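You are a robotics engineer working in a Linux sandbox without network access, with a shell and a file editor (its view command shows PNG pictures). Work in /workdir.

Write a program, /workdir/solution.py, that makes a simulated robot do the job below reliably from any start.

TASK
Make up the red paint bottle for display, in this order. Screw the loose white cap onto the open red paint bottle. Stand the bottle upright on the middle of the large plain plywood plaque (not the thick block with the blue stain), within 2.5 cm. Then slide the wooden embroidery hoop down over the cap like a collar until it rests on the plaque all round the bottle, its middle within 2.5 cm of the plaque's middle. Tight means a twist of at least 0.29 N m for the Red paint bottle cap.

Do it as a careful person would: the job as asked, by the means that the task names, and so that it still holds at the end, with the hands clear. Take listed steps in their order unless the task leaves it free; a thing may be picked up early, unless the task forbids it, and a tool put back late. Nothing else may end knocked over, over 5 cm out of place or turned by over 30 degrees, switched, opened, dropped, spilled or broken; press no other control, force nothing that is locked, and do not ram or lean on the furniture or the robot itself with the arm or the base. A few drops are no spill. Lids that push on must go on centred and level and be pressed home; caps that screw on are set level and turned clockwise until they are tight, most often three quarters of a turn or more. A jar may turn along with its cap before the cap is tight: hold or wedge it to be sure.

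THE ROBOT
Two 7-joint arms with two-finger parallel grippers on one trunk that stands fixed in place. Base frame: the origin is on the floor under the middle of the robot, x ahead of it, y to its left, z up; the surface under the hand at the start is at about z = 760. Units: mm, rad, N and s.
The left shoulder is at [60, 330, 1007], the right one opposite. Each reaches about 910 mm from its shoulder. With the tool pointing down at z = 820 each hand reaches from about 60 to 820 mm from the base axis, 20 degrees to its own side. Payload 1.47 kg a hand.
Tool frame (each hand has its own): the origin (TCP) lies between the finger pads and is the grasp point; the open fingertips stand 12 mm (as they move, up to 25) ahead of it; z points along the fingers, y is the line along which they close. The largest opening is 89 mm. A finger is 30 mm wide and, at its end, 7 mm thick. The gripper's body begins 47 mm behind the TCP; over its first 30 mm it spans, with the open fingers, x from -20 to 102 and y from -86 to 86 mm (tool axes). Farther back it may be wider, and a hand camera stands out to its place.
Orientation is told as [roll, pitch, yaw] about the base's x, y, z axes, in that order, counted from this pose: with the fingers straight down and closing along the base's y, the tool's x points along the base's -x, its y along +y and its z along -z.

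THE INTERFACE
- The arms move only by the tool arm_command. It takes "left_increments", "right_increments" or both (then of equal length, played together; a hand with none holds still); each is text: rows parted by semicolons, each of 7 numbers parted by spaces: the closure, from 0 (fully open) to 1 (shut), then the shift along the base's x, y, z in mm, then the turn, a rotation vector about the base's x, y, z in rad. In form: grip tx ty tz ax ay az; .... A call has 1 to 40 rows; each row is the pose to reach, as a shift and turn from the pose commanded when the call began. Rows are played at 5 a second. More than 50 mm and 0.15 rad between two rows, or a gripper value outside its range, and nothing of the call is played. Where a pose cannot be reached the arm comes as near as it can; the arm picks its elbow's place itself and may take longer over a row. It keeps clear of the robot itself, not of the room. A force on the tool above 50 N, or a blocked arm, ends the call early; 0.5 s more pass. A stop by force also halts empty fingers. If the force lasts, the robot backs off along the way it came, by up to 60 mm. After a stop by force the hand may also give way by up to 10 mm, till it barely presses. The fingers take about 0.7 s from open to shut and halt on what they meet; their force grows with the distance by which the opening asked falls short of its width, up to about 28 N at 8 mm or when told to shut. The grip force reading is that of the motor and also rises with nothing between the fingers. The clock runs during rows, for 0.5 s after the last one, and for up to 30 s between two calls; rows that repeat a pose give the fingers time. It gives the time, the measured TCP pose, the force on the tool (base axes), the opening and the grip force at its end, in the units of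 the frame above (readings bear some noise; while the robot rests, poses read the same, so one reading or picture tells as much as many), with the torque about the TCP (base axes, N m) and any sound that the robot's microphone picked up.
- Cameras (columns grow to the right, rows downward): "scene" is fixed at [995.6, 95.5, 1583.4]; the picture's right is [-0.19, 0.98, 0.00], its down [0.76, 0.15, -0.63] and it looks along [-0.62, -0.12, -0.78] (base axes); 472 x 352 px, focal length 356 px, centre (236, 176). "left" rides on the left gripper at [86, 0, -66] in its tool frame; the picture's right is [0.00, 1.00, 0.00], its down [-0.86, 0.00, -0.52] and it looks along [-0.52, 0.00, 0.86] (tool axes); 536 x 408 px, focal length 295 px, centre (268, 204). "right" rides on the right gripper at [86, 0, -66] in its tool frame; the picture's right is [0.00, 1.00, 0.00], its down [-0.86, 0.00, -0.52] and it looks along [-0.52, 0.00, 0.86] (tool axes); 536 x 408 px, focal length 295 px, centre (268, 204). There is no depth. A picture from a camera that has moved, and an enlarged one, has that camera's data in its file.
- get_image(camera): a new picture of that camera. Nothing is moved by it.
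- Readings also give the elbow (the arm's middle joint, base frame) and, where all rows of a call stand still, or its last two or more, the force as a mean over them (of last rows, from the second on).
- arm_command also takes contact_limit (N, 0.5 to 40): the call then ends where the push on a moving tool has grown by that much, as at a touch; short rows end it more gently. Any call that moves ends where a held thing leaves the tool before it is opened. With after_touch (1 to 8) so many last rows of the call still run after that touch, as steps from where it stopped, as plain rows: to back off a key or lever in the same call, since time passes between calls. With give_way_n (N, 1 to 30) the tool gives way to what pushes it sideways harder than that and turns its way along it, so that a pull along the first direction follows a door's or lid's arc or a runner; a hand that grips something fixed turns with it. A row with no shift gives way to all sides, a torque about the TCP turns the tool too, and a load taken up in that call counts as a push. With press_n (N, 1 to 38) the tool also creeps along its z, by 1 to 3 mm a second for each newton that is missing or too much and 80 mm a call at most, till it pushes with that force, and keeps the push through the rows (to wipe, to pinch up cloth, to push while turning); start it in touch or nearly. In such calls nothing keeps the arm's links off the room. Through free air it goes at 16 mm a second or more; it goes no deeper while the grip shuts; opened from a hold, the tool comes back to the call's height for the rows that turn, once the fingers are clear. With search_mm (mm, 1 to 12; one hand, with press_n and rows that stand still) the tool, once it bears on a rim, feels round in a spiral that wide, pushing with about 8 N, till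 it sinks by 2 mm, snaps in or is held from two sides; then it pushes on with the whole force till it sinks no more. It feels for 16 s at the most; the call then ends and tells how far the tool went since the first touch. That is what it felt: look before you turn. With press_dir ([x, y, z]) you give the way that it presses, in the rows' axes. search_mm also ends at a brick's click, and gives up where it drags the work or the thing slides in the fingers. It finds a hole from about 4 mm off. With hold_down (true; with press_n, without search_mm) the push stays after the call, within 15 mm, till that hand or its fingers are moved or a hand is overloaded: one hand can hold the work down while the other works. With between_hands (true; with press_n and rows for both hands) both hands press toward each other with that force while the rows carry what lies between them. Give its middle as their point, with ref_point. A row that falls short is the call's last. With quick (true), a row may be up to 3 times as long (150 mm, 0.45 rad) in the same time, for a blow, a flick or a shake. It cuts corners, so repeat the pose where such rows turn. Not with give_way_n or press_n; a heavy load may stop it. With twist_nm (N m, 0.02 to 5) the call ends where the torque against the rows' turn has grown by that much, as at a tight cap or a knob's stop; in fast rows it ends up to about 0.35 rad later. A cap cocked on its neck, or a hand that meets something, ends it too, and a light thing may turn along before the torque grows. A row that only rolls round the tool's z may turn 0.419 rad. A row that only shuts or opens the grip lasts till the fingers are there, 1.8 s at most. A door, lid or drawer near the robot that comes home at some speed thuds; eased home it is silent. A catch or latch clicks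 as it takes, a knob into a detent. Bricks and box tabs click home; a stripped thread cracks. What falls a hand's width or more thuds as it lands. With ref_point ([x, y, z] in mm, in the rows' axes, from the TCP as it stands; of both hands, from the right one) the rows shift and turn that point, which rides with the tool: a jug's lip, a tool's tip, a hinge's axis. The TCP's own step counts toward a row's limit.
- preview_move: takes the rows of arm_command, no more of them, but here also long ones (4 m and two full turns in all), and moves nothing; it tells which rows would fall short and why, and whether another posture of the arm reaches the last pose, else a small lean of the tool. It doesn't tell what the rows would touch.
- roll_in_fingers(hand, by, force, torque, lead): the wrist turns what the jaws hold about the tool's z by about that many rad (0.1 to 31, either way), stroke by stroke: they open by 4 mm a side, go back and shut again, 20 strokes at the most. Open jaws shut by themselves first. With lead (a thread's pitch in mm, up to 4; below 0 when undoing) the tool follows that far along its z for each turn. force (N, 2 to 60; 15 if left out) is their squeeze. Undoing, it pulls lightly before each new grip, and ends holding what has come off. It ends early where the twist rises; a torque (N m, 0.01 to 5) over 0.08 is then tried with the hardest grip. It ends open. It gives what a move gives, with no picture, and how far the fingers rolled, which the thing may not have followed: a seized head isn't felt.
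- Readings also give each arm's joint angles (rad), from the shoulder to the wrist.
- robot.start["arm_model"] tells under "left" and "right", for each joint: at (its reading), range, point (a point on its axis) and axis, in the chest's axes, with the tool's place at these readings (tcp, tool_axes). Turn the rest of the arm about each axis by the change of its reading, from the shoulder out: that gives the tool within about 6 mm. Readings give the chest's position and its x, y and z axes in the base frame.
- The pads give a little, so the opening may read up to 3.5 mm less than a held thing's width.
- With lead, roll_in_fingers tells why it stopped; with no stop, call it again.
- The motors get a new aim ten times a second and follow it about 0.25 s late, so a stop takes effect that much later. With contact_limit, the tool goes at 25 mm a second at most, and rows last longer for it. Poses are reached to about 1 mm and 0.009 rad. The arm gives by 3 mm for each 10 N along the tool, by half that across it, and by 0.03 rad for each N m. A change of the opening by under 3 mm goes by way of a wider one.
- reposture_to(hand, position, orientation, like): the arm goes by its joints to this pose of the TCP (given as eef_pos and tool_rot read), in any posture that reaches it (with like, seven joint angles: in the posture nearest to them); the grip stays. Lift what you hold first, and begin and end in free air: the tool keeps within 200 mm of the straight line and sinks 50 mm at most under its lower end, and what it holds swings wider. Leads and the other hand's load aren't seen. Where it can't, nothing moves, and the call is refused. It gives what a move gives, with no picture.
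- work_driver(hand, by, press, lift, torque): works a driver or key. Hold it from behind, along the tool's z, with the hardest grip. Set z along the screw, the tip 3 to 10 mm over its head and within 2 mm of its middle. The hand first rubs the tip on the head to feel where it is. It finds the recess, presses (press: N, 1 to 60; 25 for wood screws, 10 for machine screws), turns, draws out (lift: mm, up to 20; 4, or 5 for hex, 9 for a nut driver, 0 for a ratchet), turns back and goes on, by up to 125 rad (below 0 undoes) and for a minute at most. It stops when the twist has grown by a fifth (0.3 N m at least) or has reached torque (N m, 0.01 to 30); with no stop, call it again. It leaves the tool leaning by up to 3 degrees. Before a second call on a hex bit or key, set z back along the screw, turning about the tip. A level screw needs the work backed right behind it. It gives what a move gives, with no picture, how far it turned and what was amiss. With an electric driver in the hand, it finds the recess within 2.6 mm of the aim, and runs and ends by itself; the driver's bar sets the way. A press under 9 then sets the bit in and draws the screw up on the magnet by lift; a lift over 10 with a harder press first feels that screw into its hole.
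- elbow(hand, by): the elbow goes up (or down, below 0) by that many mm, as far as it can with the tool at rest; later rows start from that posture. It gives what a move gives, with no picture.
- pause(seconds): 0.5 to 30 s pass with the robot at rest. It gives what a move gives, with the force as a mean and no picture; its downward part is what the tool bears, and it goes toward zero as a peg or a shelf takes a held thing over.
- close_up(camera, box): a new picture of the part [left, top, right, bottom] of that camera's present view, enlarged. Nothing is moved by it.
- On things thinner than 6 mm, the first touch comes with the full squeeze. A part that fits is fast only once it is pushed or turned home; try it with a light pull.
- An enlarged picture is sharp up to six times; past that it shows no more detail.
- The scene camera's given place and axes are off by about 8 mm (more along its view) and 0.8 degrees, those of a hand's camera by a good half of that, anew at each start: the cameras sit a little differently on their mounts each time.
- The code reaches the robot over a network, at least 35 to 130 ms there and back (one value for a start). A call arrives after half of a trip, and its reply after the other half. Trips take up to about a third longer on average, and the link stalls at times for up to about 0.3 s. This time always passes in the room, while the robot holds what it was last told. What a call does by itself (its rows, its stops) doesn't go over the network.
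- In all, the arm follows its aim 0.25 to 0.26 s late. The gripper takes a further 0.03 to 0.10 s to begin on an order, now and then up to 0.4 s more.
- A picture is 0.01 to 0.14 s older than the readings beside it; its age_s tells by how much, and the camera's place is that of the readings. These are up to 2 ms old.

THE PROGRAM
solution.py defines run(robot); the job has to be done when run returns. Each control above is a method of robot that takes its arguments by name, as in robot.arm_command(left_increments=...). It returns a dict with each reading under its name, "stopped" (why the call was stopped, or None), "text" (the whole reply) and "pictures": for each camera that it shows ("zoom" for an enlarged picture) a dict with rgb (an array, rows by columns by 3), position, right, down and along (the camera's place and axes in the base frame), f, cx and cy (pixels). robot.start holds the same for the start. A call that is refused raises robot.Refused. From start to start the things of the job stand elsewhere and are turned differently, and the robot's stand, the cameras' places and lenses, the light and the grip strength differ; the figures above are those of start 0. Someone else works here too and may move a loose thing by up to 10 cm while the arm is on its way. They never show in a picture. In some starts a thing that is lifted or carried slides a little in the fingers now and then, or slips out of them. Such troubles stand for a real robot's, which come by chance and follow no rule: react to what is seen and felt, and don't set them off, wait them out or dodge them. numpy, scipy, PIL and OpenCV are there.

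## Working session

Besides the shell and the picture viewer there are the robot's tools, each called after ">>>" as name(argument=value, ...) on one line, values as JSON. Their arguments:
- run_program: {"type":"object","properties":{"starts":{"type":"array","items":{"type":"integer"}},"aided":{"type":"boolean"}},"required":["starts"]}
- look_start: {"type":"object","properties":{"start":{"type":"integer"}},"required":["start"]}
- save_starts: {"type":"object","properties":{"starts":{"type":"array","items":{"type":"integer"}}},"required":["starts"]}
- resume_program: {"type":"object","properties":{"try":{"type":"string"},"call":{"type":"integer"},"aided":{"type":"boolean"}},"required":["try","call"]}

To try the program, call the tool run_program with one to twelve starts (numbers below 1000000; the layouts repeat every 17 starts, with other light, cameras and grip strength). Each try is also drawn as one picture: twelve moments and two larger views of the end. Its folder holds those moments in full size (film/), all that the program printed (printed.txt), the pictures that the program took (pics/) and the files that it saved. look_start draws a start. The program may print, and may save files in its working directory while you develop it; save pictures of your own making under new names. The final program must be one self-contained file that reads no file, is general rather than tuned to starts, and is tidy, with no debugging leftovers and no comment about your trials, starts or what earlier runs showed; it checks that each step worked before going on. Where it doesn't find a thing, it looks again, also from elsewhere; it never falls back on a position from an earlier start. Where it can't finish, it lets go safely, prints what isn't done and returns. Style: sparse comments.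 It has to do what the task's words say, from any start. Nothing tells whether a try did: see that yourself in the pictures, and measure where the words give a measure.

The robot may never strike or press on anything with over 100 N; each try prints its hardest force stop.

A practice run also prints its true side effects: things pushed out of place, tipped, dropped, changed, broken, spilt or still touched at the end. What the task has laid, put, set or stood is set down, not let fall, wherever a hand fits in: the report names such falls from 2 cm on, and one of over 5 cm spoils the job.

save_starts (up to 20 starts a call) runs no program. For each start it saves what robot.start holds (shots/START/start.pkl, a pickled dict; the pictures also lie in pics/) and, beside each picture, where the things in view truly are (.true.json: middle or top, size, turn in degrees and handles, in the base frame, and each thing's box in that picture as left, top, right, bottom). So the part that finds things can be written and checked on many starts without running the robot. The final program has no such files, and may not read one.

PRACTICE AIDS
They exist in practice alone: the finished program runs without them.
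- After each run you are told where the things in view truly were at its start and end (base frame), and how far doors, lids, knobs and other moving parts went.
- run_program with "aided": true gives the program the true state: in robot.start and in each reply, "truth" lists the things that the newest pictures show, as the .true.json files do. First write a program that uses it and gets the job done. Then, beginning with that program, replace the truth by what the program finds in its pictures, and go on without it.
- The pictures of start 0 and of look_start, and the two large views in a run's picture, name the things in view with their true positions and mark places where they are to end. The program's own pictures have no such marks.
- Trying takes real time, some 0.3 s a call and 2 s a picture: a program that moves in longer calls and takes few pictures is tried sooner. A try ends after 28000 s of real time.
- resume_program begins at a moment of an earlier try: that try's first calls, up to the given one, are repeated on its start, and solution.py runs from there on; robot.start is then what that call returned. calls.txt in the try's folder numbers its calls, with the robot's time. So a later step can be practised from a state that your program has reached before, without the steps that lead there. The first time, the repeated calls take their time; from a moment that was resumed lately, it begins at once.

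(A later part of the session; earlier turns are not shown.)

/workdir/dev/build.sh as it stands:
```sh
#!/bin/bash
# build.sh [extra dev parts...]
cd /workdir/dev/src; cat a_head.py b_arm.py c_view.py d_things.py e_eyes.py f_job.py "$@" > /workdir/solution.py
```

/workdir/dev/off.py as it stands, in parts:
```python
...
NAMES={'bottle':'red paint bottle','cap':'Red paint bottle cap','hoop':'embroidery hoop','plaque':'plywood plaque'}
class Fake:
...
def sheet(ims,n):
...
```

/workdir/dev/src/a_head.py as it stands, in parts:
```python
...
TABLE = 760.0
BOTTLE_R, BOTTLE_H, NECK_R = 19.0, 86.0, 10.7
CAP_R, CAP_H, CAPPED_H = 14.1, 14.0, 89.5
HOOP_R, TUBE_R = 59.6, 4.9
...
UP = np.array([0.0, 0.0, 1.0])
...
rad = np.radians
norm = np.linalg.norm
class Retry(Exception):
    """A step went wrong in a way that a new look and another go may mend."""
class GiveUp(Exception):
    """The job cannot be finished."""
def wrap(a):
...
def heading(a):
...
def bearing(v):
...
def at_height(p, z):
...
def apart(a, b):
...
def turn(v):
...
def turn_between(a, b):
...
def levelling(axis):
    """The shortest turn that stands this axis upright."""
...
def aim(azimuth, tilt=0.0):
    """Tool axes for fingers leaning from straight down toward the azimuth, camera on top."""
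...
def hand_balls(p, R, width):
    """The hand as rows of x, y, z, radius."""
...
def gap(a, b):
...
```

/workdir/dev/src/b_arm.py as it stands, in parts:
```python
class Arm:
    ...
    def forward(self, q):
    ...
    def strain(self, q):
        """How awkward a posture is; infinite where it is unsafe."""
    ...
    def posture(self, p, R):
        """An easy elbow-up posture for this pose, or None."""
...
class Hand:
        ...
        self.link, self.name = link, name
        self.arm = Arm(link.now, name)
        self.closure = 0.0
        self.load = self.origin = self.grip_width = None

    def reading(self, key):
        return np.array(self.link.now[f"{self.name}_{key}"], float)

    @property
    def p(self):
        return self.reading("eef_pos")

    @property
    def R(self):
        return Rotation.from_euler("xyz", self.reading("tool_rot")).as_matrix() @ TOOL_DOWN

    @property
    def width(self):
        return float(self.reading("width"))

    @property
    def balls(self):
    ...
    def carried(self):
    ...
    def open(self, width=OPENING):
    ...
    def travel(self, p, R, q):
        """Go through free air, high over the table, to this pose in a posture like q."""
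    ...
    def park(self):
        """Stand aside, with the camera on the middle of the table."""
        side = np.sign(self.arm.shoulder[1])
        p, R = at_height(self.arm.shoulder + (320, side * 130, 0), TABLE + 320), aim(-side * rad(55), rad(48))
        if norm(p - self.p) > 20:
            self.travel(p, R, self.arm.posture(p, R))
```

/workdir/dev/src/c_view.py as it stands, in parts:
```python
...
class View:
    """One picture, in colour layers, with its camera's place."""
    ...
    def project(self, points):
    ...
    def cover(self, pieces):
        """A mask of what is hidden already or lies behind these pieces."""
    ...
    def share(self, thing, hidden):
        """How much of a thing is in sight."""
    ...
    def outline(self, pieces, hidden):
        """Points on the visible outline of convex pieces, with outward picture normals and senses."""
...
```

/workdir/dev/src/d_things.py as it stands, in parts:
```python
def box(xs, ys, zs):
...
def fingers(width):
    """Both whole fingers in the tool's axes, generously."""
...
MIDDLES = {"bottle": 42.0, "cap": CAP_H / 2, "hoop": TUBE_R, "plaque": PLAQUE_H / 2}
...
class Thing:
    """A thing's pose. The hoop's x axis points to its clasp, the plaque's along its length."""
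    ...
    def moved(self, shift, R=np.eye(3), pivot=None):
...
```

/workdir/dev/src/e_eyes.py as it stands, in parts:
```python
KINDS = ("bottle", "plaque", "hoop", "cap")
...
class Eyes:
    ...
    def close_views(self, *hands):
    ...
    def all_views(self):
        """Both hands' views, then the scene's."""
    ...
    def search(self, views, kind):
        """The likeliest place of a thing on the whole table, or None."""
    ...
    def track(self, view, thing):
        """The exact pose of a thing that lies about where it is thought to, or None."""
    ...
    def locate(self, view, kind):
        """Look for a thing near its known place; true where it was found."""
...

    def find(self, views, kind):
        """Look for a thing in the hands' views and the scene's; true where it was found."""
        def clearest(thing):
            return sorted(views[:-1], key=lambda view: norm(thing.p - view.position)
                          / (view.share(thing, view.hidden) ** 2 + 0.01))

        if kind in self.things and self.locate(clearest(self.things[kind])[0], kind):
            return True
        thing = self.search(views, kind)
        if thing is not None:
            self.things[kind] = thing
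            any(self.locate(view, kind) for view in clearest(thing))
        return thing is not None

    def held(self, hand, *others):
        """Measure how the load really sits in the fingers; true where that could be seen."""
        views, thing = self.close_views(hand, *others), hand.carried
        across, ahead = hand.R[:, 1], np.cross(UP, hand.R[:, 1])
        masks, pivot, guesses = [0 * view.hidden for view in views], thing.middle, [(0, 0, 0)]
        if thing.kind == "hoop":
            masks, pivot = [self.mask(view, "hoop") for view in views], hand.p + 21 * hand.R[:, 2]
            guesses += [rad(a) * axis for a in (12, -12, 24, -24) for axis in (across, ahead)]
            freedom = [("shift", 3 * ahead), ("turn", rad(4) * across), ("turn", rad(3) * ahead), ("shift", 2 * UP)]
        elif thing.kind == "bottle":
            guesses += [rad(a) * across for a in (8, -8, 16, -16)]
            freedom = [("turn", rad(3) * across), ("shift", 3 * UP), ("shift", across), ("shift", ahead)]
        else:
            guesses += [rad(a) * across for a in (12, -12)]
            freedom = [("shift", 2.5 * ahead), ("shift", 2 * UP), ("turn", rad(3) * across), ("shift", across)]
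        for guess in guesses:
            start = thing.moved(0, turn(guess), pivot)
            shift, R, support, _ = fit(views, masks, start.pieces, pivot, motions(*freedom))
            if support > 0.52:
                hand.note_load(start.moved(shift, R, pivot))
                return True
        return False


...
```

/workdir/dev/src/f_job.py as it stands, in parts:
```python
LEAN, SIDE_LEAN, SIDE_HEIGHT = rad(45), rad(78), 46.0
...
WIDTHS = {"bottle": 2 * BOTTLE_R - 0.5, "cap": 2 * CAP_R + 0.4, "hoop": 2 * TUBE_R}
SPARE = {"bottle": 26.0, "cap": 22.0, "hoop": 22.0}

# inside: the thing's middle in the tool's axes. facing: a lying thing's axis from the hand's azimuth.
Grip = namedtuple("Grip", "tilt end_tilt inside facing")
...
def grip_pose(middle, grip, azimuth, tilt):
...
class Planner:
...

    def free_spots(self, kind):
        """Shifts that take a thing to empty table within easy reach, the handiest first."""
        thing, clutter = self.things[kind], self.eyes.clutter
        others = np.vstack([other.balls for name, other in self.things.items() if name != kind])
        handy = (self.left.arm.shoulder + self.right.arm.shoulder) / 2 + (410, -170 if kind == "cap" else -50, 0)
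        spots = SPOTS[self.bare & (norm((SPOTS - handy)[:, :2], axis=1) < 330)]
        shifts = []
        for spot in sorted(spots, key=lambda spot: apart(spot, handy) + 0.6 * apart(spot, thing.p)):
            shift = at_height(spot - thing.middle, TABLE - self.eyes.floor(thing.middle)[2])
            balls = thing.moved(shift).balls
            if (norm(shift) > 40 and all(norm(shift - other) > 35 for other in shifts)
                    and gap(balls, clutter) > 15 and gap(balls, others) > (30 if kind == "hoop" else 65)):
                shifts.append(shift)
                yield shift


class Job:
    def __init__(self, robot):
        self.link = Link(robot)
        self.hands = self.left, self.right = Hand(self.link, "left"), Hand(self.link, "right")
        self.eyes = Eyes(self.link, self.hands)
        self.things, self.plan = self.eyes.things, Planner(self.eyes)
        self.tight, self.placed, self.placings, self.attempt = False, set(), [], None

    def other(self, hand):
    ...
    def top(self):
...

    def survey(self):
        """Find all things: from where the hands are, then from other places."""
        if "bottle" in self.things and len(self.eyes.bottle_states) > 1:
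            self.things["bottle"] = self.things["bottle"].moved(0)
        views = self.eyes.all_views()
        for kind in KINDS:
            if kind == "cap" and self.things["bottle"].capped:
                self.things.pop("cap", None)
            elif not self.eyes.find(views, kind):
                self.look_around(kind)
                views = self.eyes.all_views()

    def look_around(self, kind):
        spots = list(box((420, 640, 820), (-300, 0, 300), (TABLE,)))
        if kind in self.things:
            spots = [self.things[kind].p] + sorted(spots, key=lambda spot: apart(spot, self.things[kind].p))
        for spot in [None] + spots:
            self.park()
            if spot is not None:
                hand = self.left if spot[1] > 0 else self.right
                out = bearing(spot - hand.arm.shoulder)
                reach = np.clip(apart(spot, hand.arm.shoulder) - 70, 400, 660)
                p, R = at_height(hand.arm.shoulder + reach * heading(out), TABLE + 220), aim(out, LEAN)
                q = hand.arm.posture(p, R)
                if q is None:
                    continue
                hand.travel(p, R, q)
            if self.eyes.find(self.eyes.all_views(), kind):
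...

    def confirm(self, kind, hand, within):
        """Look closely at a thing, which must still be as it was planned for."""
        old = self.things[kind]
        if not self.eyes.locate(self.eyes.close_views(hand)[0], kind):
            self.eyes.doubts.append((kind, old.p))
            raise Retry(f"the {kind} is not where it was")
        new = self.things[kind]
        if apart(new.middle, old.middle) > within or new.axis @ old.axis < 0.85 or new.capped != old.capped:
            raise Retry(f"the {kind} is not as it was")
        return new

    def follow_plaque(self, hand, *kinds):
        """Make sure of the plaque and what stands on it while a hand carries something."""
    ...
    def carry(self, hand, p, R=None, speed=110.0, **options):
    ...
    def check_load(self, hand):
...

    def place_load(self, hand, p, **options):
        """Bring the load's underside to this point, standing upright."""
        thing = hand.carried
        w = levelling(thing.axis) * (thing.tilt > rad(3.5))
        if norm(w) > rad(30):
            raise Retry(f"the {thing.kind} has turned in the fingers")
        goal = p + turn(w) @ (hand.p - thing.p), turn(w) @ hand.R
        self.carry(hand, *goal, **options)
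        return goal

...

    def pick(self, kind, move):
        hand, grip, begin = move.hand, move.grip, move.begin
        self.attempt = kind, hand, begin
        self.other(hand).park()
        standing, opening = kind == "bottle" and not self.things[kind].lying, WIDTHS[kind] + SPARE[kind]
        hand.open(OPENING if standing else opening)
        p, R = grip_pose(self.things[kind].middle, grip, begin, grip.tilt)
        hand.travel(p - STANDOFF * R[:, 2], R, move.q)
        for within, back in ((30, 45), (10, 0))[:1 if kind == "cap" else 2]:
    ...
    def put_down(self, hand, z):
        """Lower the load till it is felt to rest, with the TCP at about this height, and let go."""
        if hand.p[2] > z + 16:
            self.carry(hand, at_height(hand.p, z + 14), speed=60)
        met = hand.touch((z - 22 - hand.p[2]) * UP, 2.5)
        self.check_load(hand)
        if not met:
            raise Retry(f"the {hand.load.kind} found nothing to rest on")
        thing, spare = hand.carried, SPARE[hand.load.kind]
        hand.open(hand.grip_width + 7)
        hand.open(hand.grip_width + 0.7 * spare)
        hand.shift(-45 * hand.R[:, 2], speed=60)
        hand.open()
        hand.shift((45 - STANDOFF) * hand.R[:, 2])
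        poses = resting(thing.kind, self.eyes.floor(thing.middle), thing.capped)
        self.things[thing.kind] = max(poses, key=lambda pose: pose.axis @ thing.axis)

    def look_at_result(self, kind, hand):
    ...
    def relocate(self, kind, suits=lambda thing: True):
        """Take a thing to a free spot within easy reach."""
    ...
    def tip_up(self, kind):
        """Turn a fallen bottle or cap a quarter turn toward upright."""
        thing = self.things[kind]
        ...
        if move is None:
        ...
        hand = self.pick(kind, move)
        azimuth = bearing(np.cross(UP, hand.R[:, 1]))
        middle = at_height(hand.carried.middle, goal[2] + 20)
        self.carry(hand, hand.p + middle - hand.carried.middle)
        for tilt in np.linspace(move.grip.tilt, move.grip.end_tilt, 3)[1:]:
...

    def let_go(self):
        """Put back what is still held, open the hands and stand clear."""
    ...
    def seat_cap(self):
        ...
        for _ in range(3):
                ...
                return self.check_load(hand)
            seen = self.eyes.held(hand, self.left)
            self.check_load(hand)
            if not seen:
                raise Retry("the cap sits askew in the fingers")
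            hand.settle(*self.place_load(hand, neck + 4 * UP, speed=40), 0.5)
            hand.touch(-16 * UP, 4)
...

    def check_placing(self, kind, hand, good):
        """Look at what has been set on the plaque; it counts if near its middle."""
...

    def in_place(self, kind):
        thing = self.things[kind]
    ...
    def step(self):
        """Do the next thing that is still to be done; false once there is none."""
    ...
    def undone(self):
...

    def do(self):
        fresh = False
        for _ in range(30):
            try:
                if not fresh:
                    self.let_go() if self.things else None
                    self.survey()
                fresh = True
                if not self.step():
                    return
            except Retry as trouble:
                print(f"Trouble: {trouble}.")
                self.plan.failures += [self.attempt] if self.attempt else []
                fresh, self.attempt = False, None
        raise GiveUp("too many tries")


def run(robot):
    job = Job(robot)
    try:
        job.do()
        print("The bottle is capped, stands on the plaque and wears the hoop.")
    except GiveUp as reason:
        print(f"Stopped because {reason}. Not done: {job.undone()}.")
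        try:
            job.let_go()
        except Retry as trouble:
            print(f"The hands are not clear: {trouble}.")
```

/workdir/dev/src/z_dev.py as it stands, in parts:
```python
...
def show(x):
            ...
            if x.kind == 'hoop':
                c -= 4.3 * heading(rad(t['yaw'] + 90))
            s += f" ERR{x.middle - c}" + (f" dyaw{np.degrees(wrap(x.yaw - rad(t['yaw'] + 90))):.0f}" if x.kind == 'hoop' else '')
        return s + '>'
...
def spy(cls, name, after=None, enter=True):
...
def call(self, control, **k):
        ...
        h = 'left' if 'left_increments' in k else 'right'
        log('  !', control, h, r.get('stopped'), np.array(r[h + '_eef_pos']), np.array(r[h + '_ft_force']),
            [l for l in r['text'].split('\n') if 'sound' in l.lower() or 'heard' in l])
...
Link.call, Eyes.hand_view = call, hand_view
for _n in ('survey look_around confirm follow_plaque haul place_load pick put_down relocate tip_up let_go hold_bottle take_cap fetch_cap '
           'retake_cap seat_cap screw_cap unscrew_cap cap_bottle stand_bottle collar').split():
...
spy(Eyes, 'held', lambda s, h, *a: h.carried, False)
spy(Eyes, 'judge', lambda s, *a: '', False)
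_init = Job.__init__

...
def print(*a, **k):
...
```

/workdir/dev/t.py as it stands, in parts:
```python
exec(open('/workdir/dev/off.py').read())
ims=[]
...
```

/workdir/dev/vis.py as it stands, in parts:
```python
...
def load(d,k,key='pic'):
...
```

View /workdir/runs/009_start2/film.png

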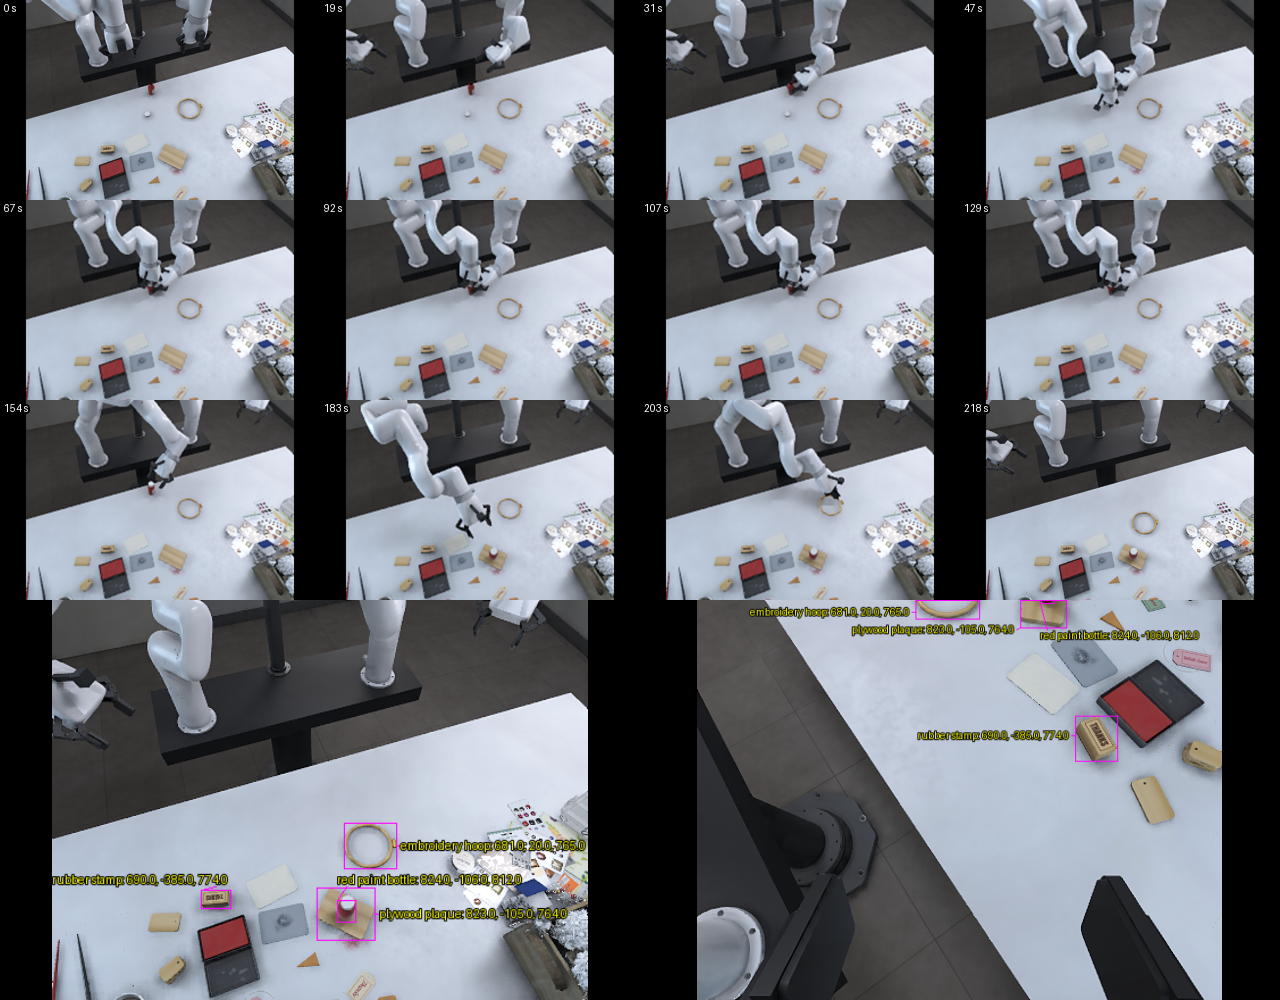

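```bash
cd /workdir && cat >> dev/off.py <<'EOF'
def loadv(run,k):
    d=glob.glob(f'/workdir/runs/{run}*')[0]; r=pickle.load(open(f'{d}/v{k:03d}.pkl','rb'))
    r['rgb']=cv2.imdecode(r['png'],1); v=View(dict(r['pic'],rgb=r['rgb']),r['position'],r['axes'])
    v.hidden=v.cover([(P@r['R'].T+r['p'],s) for P,s in fingers(r['width'])])
    r['things']={k:Thing(k,*t) for k,t in r['things'].items()}
    if r['load']: r['things'][r['load'][0]]=Thing(*r['load'])
    return r,v
def overlay(rgb,view,things,S=2,box=None,focus=None,gamma=1):
    im=cv2.resize((255*(rgb/255.)**gamma).astype(np.uint8),None,fx=S,fy=S,interpolation=cv2.INTER_CUBIC)
    for t in things:
        try: P,n,s=view.outline(t.pieces,0*view.hidden)
        except Exception: continue
        for u,v in (view.project(P)+.5)*S-.5: cv2.circle(im,(int(round(u)),int(round(v))),1,(0,255,0),-1)
    if box:
        c=(view.project(np.vstack([p for p,_ in (focus or things[0]).pieces]))+.5)*S; m=(c.min(0)+c.max(0))/2; h=np.ptp(c,axis=0).max()*.7
        M=np.array([[2*h/box,0,m[0]-h],[0,2*h/box,m[1]-h]]); im=cv2.warpAffine(im,M,(box,box),flags=cv2.INTER_LINEAR|cv2.WARP_INVERSE_MAP)
    return im
EOF
cat > dev/sv.py <<'EOF'
# sv.py scale cols run:k ...   (things as believed BEFORE the picture was evaluated)
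exec(open('/workdir/dev/off.py').read())
S=float(sys.argv[1]); ims=[]
for a in sys.argv[3:]:
    run,ks=a.split(':')
    for k in ks.split(','):
        r,v=loadv(run,int(k)); im=overlay(r['rgb'],v,list(r['things'].values()),S)
        cv2.putText(im,f'{run}:{k}',(5,20),0,.6,(255,255,0),2); ims.append(im)
sheet(ims,int(sys.argv[2]))
EOF
python dev/sv.py 1.4 2 009:8,9,19,20; grep -n '"embroidery hoop"' -A14 shots/2/*/000_left.true.json shots/2/*left*.true.json 2>/dev/null | tr -d ' \n' | sed 's/shots[^ ]*json-[0-9]*-//g' | cut -c1-600; ls shots/2
```

```text
shots/2/pics/000_left.true.json:1:{"time_s":0.0,"things":[{"name":"redpaintbottle","centre":[440.0,-83.0,803.0],"size":[38.0,38.0,86.0],"yaw":163.0,"tilt":0,"foot_top_z":[760.0,846.0],"box":[23,91,101,141]},{"name":"plywoodplaque","centre":[823.0,-105.0,764.0],"size":[120.0,80.0,9.0],"yaw":-136.0,"tilt":0,"foot_top_z":[760.0,769.0],"box":[141,311,178,347]},{"name":"embroideryhoop","centre":[610.0,81.0,765.0],"size":[133.0,139.0,14.0],"yaw":-6.0,"tilt":0,"foot_top_z":[758.0,772.0],"box":[187,188,283,262]},{"name":"Redpaintbottlecap","centre":[570.0,-150.0,767.0],"size":[29.0,28.0,14.0],"yaw":-9
pics
start.pkl
```

View /workdir/dev/m.png

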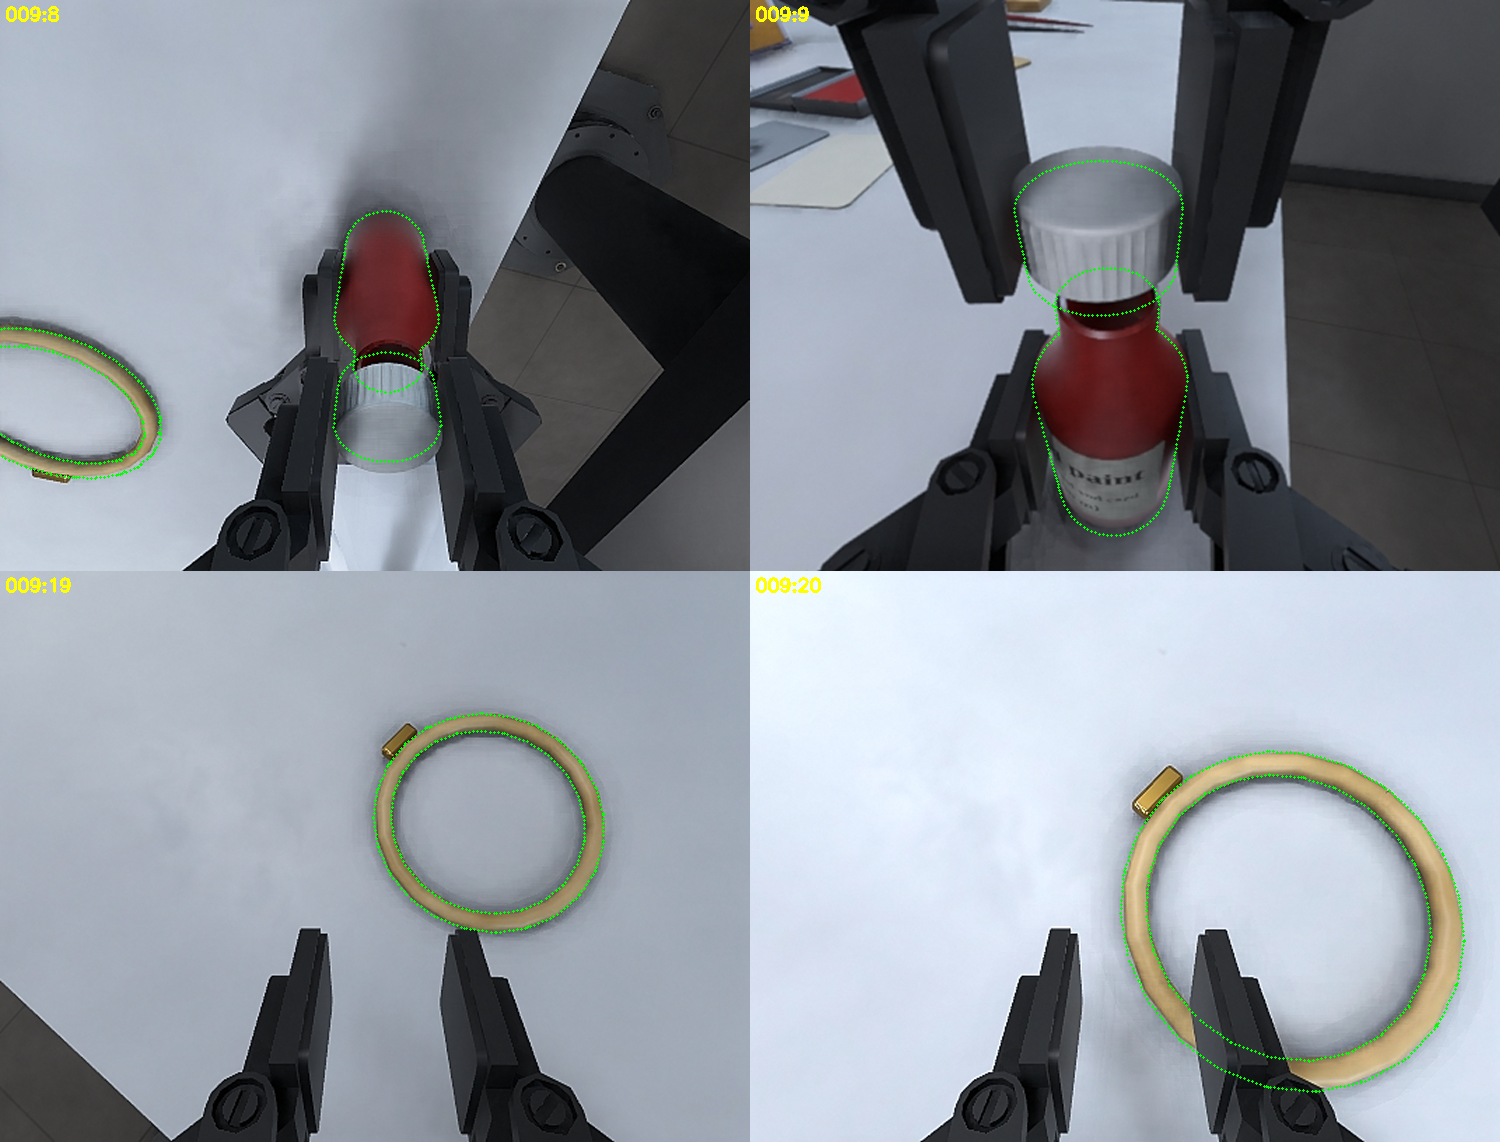

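```bash
cd /workdir && cat > dev/t.py <<'EOF'
exec(open('/workdir/dev/off.py').read())
for k in (6,7,8,9,10,11):
    r,v=loadv('009',k); t=r['truth'].get(NAMES['cap']); print(k,r['hand'],r['p'],np.degrees(levelling(-r['R'][:,2])),r['width'],t and (t['centre'],t['tilt'],t['yaw'],t['foot_top_z']))
EOF
python dev/t.py; sed -n 28,46p runs/009_start2/calls.txt | cut -c1-200; sed -n 122,127p runs/009_start2/calls.txt | cut -c1-300
```

```text
6 right [ 566.1 -152.4  917. ] [-0.16 -0.03  0.  ] 51.9 ([570.0, -150.0, 767.0], 0, -90.0, [760.0, 774.0])
7 right [439.4 -84.1 908.1] [-0.17 -0.04  0.  ] 28.2 ([439.0, -83.0, 892.0], 0, -128.0, [885.0, 899.0])
8 right [440.7 -83.6 883. ] [-0.17 -0.04  0.  ] 28.2 ([440.0, -83.0, 866.0], 0, -128.0, [859.0, 874.0])
9 left [437.5 -74.8 806.5] [75.65 19.85 -0.  ] 37.3 ([440.0, -83.0, 866.0], 0, -128.0, [859.0, 874.0])
10 right [440.8 -81.8 932.8] [-0.07 -0.19  0.  ] 50.1 ([440.0, -82.0, 842.0], 0, 58.0, [835.0, 849.0])
11 left [437.8 -73.8 806.6] [75.73 19.55 -0.  ] 37.3 ([440.0, -82.0, 842.0], 0, 58.0, [835.0, 849.0])
28 42.4 s arm_command
29 43.1 s arm_command
30 44.5 s arm_command
31 45.6 s arm_command
32 47.2 s arm_command
33 49.3 s arm_command
34 51.5 s arm_command
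35 52.3 s arm_command
36 53.4 s pause
37 53.5 s get_image
38 55.0 s arm_command
39 56.1 s pause
40 56.2 s get_image
41 56.4 s get_image
42 57.5 s arm_command
43 58.3 s arm_command
44 60.2 s arm_command
45 61.8 s arm_command
46 67.2 s arm_command
122 200.8 s arm_command
123 202.2 s arm_command
124 203.4 s arm_command
125 206.4 s arm_command
126 207.4 s arm_command
127 208.6 s arm_command
```

```bash
cd /workdir && python - <<'EOF'
import re
def sub(f,a,b,n=1):
    p=f'dev/src/{f}.py'; s=open(p).read()
    assert s.count(a)>=1,(f,a[:60]); assert n is None or s.count(a)==n,(f,a[:60],s.count(a))
    open(p,'w').write(s.replace(a,b))
def block(f,a,b,new):
    p=f'dev/src/{f}.py'; s=open(p).read(); i=s.index(a); j=s.index(b,i) if b else len(s)
    open(p,'w').write(s[:i]+new+s[j:])
open('dev/ed.py','w').write('''
def sub(f,a,b,n=1):
    p=f'/workdir/dev/src/{f}.py'; s=open(p).read()
    assert s.count(a)>=1,(f,a[:60]); assert n is None or s.count(a)==n,(f,a[:60],s.count(a))
    open(p,'w').write(s.replace(a,b))
def block(f,a,b,new):
    p=f'/workdir/dev/src/{f}.py'; s=open(p).read(); i=s.index(a); j=s.index(b,i+1) if b else len(s)
    open(p,'w').write(s[:i]+new+s[j:])
''')
sub('b_arm','''        p, R = at_height(self.arm.shoulder + (320, side * 130, 0), TABLE + 320), aim(-side * rad(55), rad(48))
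''','''        p = at_height(self.arm.shoulder + (370, side * 100, 0), TABLE + 340)
        R = aim(-side * rad(55), rad(70))
''')
sub('b_arm','''    @property
    def width(self):''','''    @property
    def azimuth(self):
        return bearing(np.cross(UP, self.R[:, 1]))

    @property
    def width(self):''')
block('e_eyes','    def find(self','    def held(self','''    def find(self, views, kind):
        """Look for a thing in the hands' views and the scene's; true where a hand has measured it."""
        def clearest(thing):
            return sorted(views[:-1], key=lambda view: norm(thing.p - view.position)
                          / (view.share(thing, view.hidden) ** 2 + 0.01))

        if kind in self.things and self.locate(clearest(self.things[kind])[0], kind):
            return True
        thing = self.search(views, kind)
        if thing is None:
            return False
        self.things[kind] = thing
        return any(self.locate(view, kind) for view in clearest(thing))

''')
sub('f_job','SPOTS[self.bare &','SPOTS[self.eyes.bare &')
sub('f_job','SPARE = {"bottle": 26.0, "cap": 22.0, "hoop": 22.0}\n','SPARE = {"bottle": 26.0, "cap": 22.0, "hoop": 22.0}\nCENTRED = {"bottle": 12.0, "hoop": 9.0}\n')
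sub('f_job','''    def free_spots(self, kind):''','''    def lookout(self, spot):
        """A hand with its pose and posture for a close look at this spot, or None."""
        for back in (90, 200, 300):
            for hand in sorted((self.left, self.right), key=lambda hand: apart(spot, hand.arm.shoulder)):
                for azimuth in bearing(spot - hand.arm.shoulder) + rad([0, 45, -45, 90, -90]):
                    p, R = at_height(spot - back * heading(azimuth), TABLE + 220), aim(azimuth, LEAN)
                    q = hand.arm.posture(p, R)
                    if q is not None:
                        return hand, p, R, q
        return None

    def free_spots(self, kind):''')
sub('f_job','self.tight, self.placed, self.placings, self.attempt = False, set(), [], None','self.tight, self.placed, self.attempt = False, set(), None')
block('f_job','    def survey(self)','    def confirm(self','''    def survey(self):
        views = self.eyes.all_views()
        for kind in KINDS:
            if kind == "cap" and self.things["bottle"].capped:
                self.things.pop("cap", None)
            elif not self.eyes.find(views, kind):
                self.look_around(kind)
                views = self.eyes.all_views()

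    def look_around(self, kind):
        """Look closely where a thing is thought to be, and at the rest of the table in turn."""
        spots, visited = list(box((400, 620, 840), (0, -300, 300), (TABLE,))), []
        while spots:
            guess = self.things[kind].p if kind in self.things else spots[0]
            spots.sort(key=lambda spot: apart(spot, guess))
            spot = spots.pop(0) if len(visited) > 12 or any(apart(guess, p) < 50 for p in visited) else guess
            visited.append(spot)
            lookout = self.plan.lookout(spot)
            if lookout:
                hand, p, R, q = lookout
                self.other(hand).park()
                hand.travel(p, R, q)
                if self.eyes.find(self.eyes.all_views(), kind):
                    return self.park()
        raise GiveUp(f"the {kind} is nowhere to be seen")

''')
block('f_job','    def place_load(self','    def pick(self','''    def measure_load(self, hand, *others):
        seen = self.eyes.held(hand, *others)
        self.check_load(hand)
        if not seen or hand.carried.tilt > rad(30):
            raise Retry(f"the {hand.load.kind} sits askew in the fingers")

    def place_load(self, hand, p, azimuth=None, **options):
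        """Bring the load's underside to this point, standing upright; gives the hand's pose for that."""
        thing = hand.carried
        change = turn(levelling(thing.axis) * (thing.tilt > rad(6 if thing.kind == "cap" else 3.5)))
        if azimuth is not None:
            change = turn(UP * wrap(azimuth - hand.azimuth)) @ change
        goal = p + change @ (hand.p - thing.p), change @ hand.R
        self.carry(hand, *goal, **options)
        return goal

    def way(self, hand, p, R, z):
        """Poses at this height on the way to over the given one, each with the room round hand and load."""
        tall, w, way = self.other(hand).balls, turn_between(hand.R, R), []
        if hand.load.kind != "bottle":
            tall = np.vstack([tall, self.things["bottle"].balls])
        for t in np.linspace(0, 1, 17):
            pose = at_height(hand.p + (p - hand.p) * t, z), turn(w * t) @ hand.R
            balls = np.vstack([hand_balls(*pose, hand.width), hand.load.moved(*pose, np.zeros(3)).balls])
            way.append((pose, gap(balls, tall)))
        return way

    def draw_near(self, hand, p, R, lift):
        """Carry the load low over the table as far as the way is free; true where that is all of it."""
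        z = max(hand.origin[0][2] + lift, p[2] + min(lift, 17), hand.p[2])
        poses, rooms = zip(*self.way(hand, p, R, z))
        free = next((k for k, room in enumerate(rooms) if room < min(rooms[0] - 3, 40)), len(rooms))
        self.carry(hand, at_height(hand.p, z))
        if free > 2:
            self.carry(hand, *poses[free - 1])
        return free == len(rooms)

    def haul(self, hand, p, R, lift):
        """Carry the load until it hangs over this pose: low at first, higher where it must be."""
        if not self.draw_near(hand, p, R, lift):
            z = hand.p[2]
            while z < TABLE + 260 and min(room for _, room in self.way(hand, p, R, z)[1:]) < 12:
                z += 8
            self.carry(hand, at_height(hand.p, z))
            self.carry(hand, at_height(p, z), R)

''')
sub('f_job','''        self.things[thing.kind] = max(poses, key=lambda pose: pose.axis @ thing.axis)
''','''        self.things[thing.kind] = max(poses, key=lambda pose: 9 * pose.axis @ thing.axis + np.cos(pose.yaw - thing.yaw))
''') if False else None
sub('f_job','''        azimuth = bearing(np.cross(UP, hand.R[:, 1]))
        middle = at_height(hand.carried.middle, goal[2] + 20)
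''','''        azimuth, middle = hand.azimuth, at_height(hand.carried.middle, goal[2] + 20)
''')
sub('f_job','''            seen = self.eyes.held(hand, self.left)
            self.check_load(hand)
            if not seen:
                raise Retry("the cap sits askew in the fingers")
''','''            self.measure_load(hand, self.left)
''')
block('f_job','    def check_placing(self','    def in_place(self','''    def check_placing(self, kind, hand):
        """Look at what has been set on the plaque; it counts if it rests level near its middle."""
        view = self.eyes.close_views(hand)[0]
        if not (self.eyes.locate(view, kind) and self.eyes.locate(view, "plaque")):
            raise Retry(f"the {kind} did not stay on the plaque")
        thing = self.things[kind]
        if apart(thing.p, self.top) < CENTRED[kind] and thing.tilt < rad(4):
            self.placed.add(kind)

    def stand_bottle(self):
        move = self.plan.move("bottle", self.top + MIDDLES["bottle"] * UP, 30)
        if move is None:
            return self.relocate("bottle")
        hand = self.pick("bottle", move)
        for _ in range(3):
            p, R = grip_pose(self.top + MIDDLES["bottle"] * UP, move.grip, move.end, LEAN)
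            self.haul(hand, p - 95 * heading(move.end), R, 17)
            self.follow_plaque(hand, "plaque")
            self.measure_load(hand)
            self.place_load(hand, self.top + 17 * UP)
            plaque = self.eyes.track(self.eyes.close_views(hand)[0], self.things["plaque"])
            if plaque and apart(plaque.p, self.top) < 4:
                break
        else:
            raise Retry("the plaque does not stay in its place")
        self.measure_load(hand)
        self.place_load(hand, self.top + 10 * UP, speed=60)
        self.put_down(hand, hand.p[2] - 10)
        self.check_placing("bottle", hand)

    def collar(self):
        move = self.plan.move("hoop", self.top + TUBE_R * UP, CAPPED_H + 25)
        if move is None:
            return self.relocate("hoop")
        hand = self.pick("hoop", move)

        def look_again():
            self.follow_plaque(hand, "bottle", "plaque")
            if not self.in_place("bottle"):
                raise Retry("the bottle is no longer on the middle of the plaque")

        def hover(spot, height, **options):
            self.measure_load(hand)
            self.place_load(hand, at_height(spot, self.top[2] + height), **options)

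        if apart(hand.carried.p, self.things["bottle"].p) < HOOP_R - BOTTLE_R:
            self.carry(hand, hand.p + 20 * UP, speed=60)
        else:
            self.draw_near(hand, *grip_pose(self.top + TUBE_R * UP, move.grip, move.end, LEAN), 30)
            look_again()
            hover(hand.carried.p, CAPPED_H + 20)
            hover(self.top, CAPPED_H + 20, azimuth=move.end)
            look_again()
            if apart(hand.carried.p, self.top) > 6:
                hover(self.top, CAPPED_H + 20)
        hover(self.top, 16, speed=50)
        hover(self.top, 9, speed=50)
        self.put_down(hand, hand.p[2] - 9)
        self.check_placing("hoop", hand)

''')
block('f_job','    def do(self)',None,'''    def do(self):
        self.survey()
        troubled = False
        for _ in range(30):
            try:
                if troubled:
                    self.let_go()
                    self.survey()
                    troubled = False
                if not self.step():
                    return
            except Retry as trouble:
                print(f"Trouble: {trouble}.")
                self.plan.failures += [self.attempt] if self.attempt else []
                troubled, self.attempt = True, None
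        raise GiveUp("too many goes have failed")


def run(robot):
    job = Job(robot)
    try:
        job.do()
        print("The bottle is capped, stands on the plaque and wears the hoop.")
    except (GiveUp, Retry) as reason:
        print(f"Stopped because {reason}. Not done: {job.undone()}.")
        try:
            job.let_go()
        except Retry as trouble:
            print(f"The hands are not clear: {trouble}.")
''')
sub('z_dev',"follow_plaque haul","follow_plaque draw_near haul")
sub('z_dev',"""            s += f" ERR{x.middle - c}" +""","""            s += f" ERR{x.middle - c} T{t.get('tilt')}" +""")
sub('z_dev',"c -= 4.3 *","c -= 3 *")
sub('z_dev',"r.get('stopped'), np.array","(r.get('stopped') or '')[:75], np.array")
sub('z_dev',"spy(Eyes, 'judge', lambda s, *a: '', False)\n","")
EOF
cat > dev/t.py <<'EOF'
exec(open('/workdir/dev/off.py').read())
job=Job(Fake(0))
for hand in job.hands:
    side=np.sign(hand.arm.shoulder[1]); p,R=at_height(hand.arm.shoulder+(370,side*100,0),TABLE+340),aim(-side*rad(55),rad(70))
    q=hand.arm.posture(p,R); print(q,hand.arm.strain(q), hand.arm.forward(q)[2][[3,5]])
for s in box((300,400,620,840,950),(0,-300,300),(TABLE,)):
    l=job.plan.lookout(s); print(s,l and (l[0].name,l[1]))
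EOF
python dev/t.py; dev/build.sh z_dev.py
```

```text
[-0.3  -0.34 -0.52  2.34  1.03  1.5  -2.03] 0.2576449220943413 [[  -1.57  337.96 1298.19]
 [ 247.62  571.43 1216.19]]
[-0.3  -0.34 -0.52  2.34  1.03  1.5  -2.03] 0.2575147445859327 [[  -1.69 -337.94 1298.17]
 [ 247.49 -571.51 1216.14]]
[300.   0. 760.] ('left', array([313.99,  88.91, 980.  ]))
[ 300. -300.  760.] ('right', array([ 311.15, -389.31,  980.  ]))
[300. 300. 760.] ('left', array([288.85, 210.69, 980.  ]))
[400.   0. 760.] ('left', array([398.62,  89.99, 980.  ]))
[ 400. -300.  760.] ('right', array([ 342.2 , -368.98,  980.  ]))
[400. 300. 760.] ('left', array([331.02, 242.19, 980.  ]))
[620.   0. 760.] ('left', array([542.45,  45.68, 980.  ]))
[ 620. -300.  760.] ('right', array([ 530.13, -304.81,  980.  ]))
[620. 300. 760.] ('left', array([530.13, 304.81, 980.  ]))
[840.   0. 760.] ('left', array([757.11,  35.06, 980.  ]))
[ 840. -300.  760.] ('right', array([ 750.07, -303.46,  980.  ]))
[840. 300. 760.] ('left', array([750.07, 303.46, 980.  ]))
[950.   0. 760.] ('left', array([865.61,  31.28, 980.  ]))
[ 950. -300.  760.] ('right', array([ 860.05, -303.03,  980.  ]))
[950. 300. 760.] ('left', array([860.05, 303.03, 980.  ]))
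```

>>> run_program(starts=[2,3,1,5], aided=true)

```text
start 2: the program ran to its end; ended at 305 s after 206 calls; force stops 0; side effects: none; picture: runs/010_start2/film.png
truly, at the start (base frame, mm): red paint bottle middle [440.0, -83.0, 803.0], turned 163.0 degrees; plywood plaque middle [823.0, -105.0, 764.0], turned -136.0 degrees; embroidery hoop middle [610.0, 81.0, 765.0], turned -6.0 degrees; Red paint bottle cap middle [570.0, -150.0, 767.0], turned -90.0 degrees; cream mount board middle [700.0, -250.0, 761.0], turned -81.0 degrees; rubber stamp middle [690.0, -385.0, 774.0], turned -104.0 degrees
truly, at the end (base frame, mm): red paint bottle middle [823.0, -105.0, 812.0], turned -112.0 degrees; plywood plaque middle [823.0, -106.0, 764.0], turned -136.0 degrees; embroidery hoop middle [823.0, -101.0, 774.0], turned 11.0 degrees; rubber stamp middle [690.0, -385.0, 774.0], turned -104.0 degrees; plywood tag middle [700.0, -510.0, 762.0], turned -109.0 degrees
Trouble: the hoop is not where it was.
Trouble: the hoop slipped out of the fingers.
The bottle is capped, stands on the plaque and wears the hoop.

start 3: the program ran to its end; ended at 376 s after 267 calls; force stops 0; side effects: none; picture: runs/010_start3/film.png
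truly, at the start (base frame, mm): red paint bottle middle [313.0, -48.0, 803.0], turned 60.0 degrees; plywood plaque middle [745.0, 1.0, 764.0], turned -164.0 degrees; embroidery hoop middle [317.0, 153.0, 765.0], turned -148.0 degrees; Red paint bottle cap middle [370.0, -150.0, 767.0], turned -90.0 degrees; cream mount board middle [500.0, -250.0, 761.0], turned -81.0 degrees; rubber stamp middle [490.0, -385.0, 774.0], turned -104.0 degrees; brad tin lid middle [606.0, 222.0, 777.0], turned -138.0 degrees; brad middle [600.0, 199.0, 768.0], turned 75.0 degrees; grey mount board middle [595.0, -250.0, 761.0], turned -97.0 degrees; round brad tin middle [606.0, 222.0, 769.0], turned -138.0 degrees; ink pad middle [620.0, -385.0, 768.0], turned -90.0 degrees; airmail envelope pack middle [648.0, 315.0, 768.0], turned -156.0 degrees; green brad card middle [676.0, 257.0, 763.0], turned -151.0 degrees; leather offcut middle [701.0, -221.0, 761.0], turned -70.0 degrees; single brad card middle [703.0, 218.0, 762.0], turned -81.0 degrees; yarn pompom middle [803.0, 222.0, 917.0], turned -91.0 degrees
truly, at the end (base frame, mm): red paint bottle middle [744.0, 0.0, 812.0], turned 173.0 degrees; plywood plaque middle [745.0, 1.0, 764.0], turned -164.0 degrees; embroidery hoop middle [746.0, -2.0, 774.0], turned 172.0 degrees; rubber stamp middle [490.0, -385.0, 774.0], turned -104.0 degrees; plywood tag middle [500.0, -510.0, 762.0], turned -109.0 degrees; charm organiser right clip middle [555.0, 591.0, 788.0], turned to -0.0 degrees (shut 0.0, open 100.0); flower brad card middle [600.0, 469.0, 764.0], turned -90.0 degrees; small plywood blank middle [610.0, -504.0, 778.0], turned -65.0 degrees; ink pad middle [620.0, -385.0, 768.0], turned -90.0 degrees; small plywood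 blank middle [612.0, -502.0, 770.0], turned -57.0 degrees; small plywood blank middle [609.0, -503.0, 766.0], turned -55.0 degrees; cream mount board middle [500.0, -250.0, 761.0], turned -81.0 degrees; metal letter card middle [647.0, 372.0, 774.0], turned -131.0 degrees; striped brad card middle [633.0, 430.0, 766.0], turned 127.0 degrees; keepsake brad card middle [648.0, 365.0, 768.0], turned 80.0 degrees; heart key charm middle [669.0, 570.0, 791.0], turned -76.0 degrees
truly, parts that move: charm organiser right clip turns from 0 (shut) to 100 (open) degrees: -0 at the start, -0 to -0 on the way, -0 at the end; right chest buckle turns from 170 (shut) to 0 (open) degrees: 22 at the start, 22 to 22 on the way, 22 at the end; right chest handle turns from -50 (shut) to 78 (open) degrees: 70 at the start, 70 to 70 on the way, 70 at the end; press lever turns from 0 (shut) to 95 (open) degrees: -0 at the start, -0 to -0 on the way, -0 at the end
Trouble: the hoop is not as it was.
Trouble: the bottle is no longer on the middle of the plaque.
The bottle is capped, stands on the plaque and wears the hoop.

start 1: the program ran to its end; ended at 308 s after 206 calls; force stops 0; side effects: none; picture: runs/010_start1/film.png
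truly, at the start (base frame, mm): red paint bottle middle [485.0, -155.0, 803.0], turned -135.0 degrees; plywood plaque middle [712.0, -116.0, 764.0], turned -176.0 degrees; embroidery hoop middle [610.0, 253.0, 765.0], turned -176.0 degrees; Red paint bottle cap middle [570.0, -200.0, 767.0], turned -90.0 degrees; cream mount board middle [700.0, -300.0, 761.0], turned -81.0 degrees; rubber stamp middle [690.0, -435.0, 774.0], turned -104.0 degrees; plywood tag middle [700.0, -560.0, 762.0], turned -109.0 degrees; grey mount board middle [795.0, -300.0, 761.0], turned -97.0 degrees
truly, at the end (base frame, mm): red paint bottle middle [712.0, -116.0, 812.0], turned -122.0 degrees; plywood plaque middle [712.0, -116.0, 764.0], turned -176.0 degrees; embroidery hoop middle [714.0, -118.0, 774.0], turned -99.0 degrees; rubber stamp middle [690.0, -435.0, 774.0], turned -104.0 degrees
truly, parts that move: charm organiser right clip turns from 0 (shut) to 100 (open) degrees: -0 at the start, -0 to -0 on the way, -0 at the end; charm organiser lid turns from 0 (shut) to 165 (open) degrees: -0 at the start, -0 to -0 on the way, -0 at the end; right chest buckle turns from 170 (shut) to 0 (open) degrees: 22 at the start, 22 to 22 on the way, 22 at the end
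Trouble: the plaque is out of sight.
The bottle is capped, stands on the plaque and wears the hoop.

start 5: the program ran to its end; ended at 250 s after 171 calls; force stops 0; side effects: none; picture: runs/010_start5/film.png
truly, at the start (base frame, mm): red paint bottle middle [444.0, -175.0, 803.0], turned -5.0 degrees; plywood plaque middle [759.0, -68.0, 764.0], turned -100.0 degrees; embroidery hoop middle [557.0, 254.0, 765.0], turned -70.0 degrees; Red paint bottle cap middle [570.0, -150.0, 767.0], turned -90.0 degrees; cream mount board middle [700.0, -250.0, 761.0], turned -81.0 degrees; rubber stamp middle [690.0, -385.0, 774.0], turned -104.0 degrees
truly, at the end (base frame, mm): red paint bottle middle [759.0, -68.0, 812.0], turned 10.0 degrees; plywood plaque middle [759.0, -68.0, 764.0], turned -100.0 degrees; embroidery hoop middle [764.0, -69.0, 774.0], turned -97.0 degrees; rubber stamp middle [690.0, -385.0, 774.0], turned -104.0 degrees; plywood tag middle [700.0, -510.0, 762.0], turned -109.0 degrees
The bottle is capped, stands on the plaque and wears the hoop.
```

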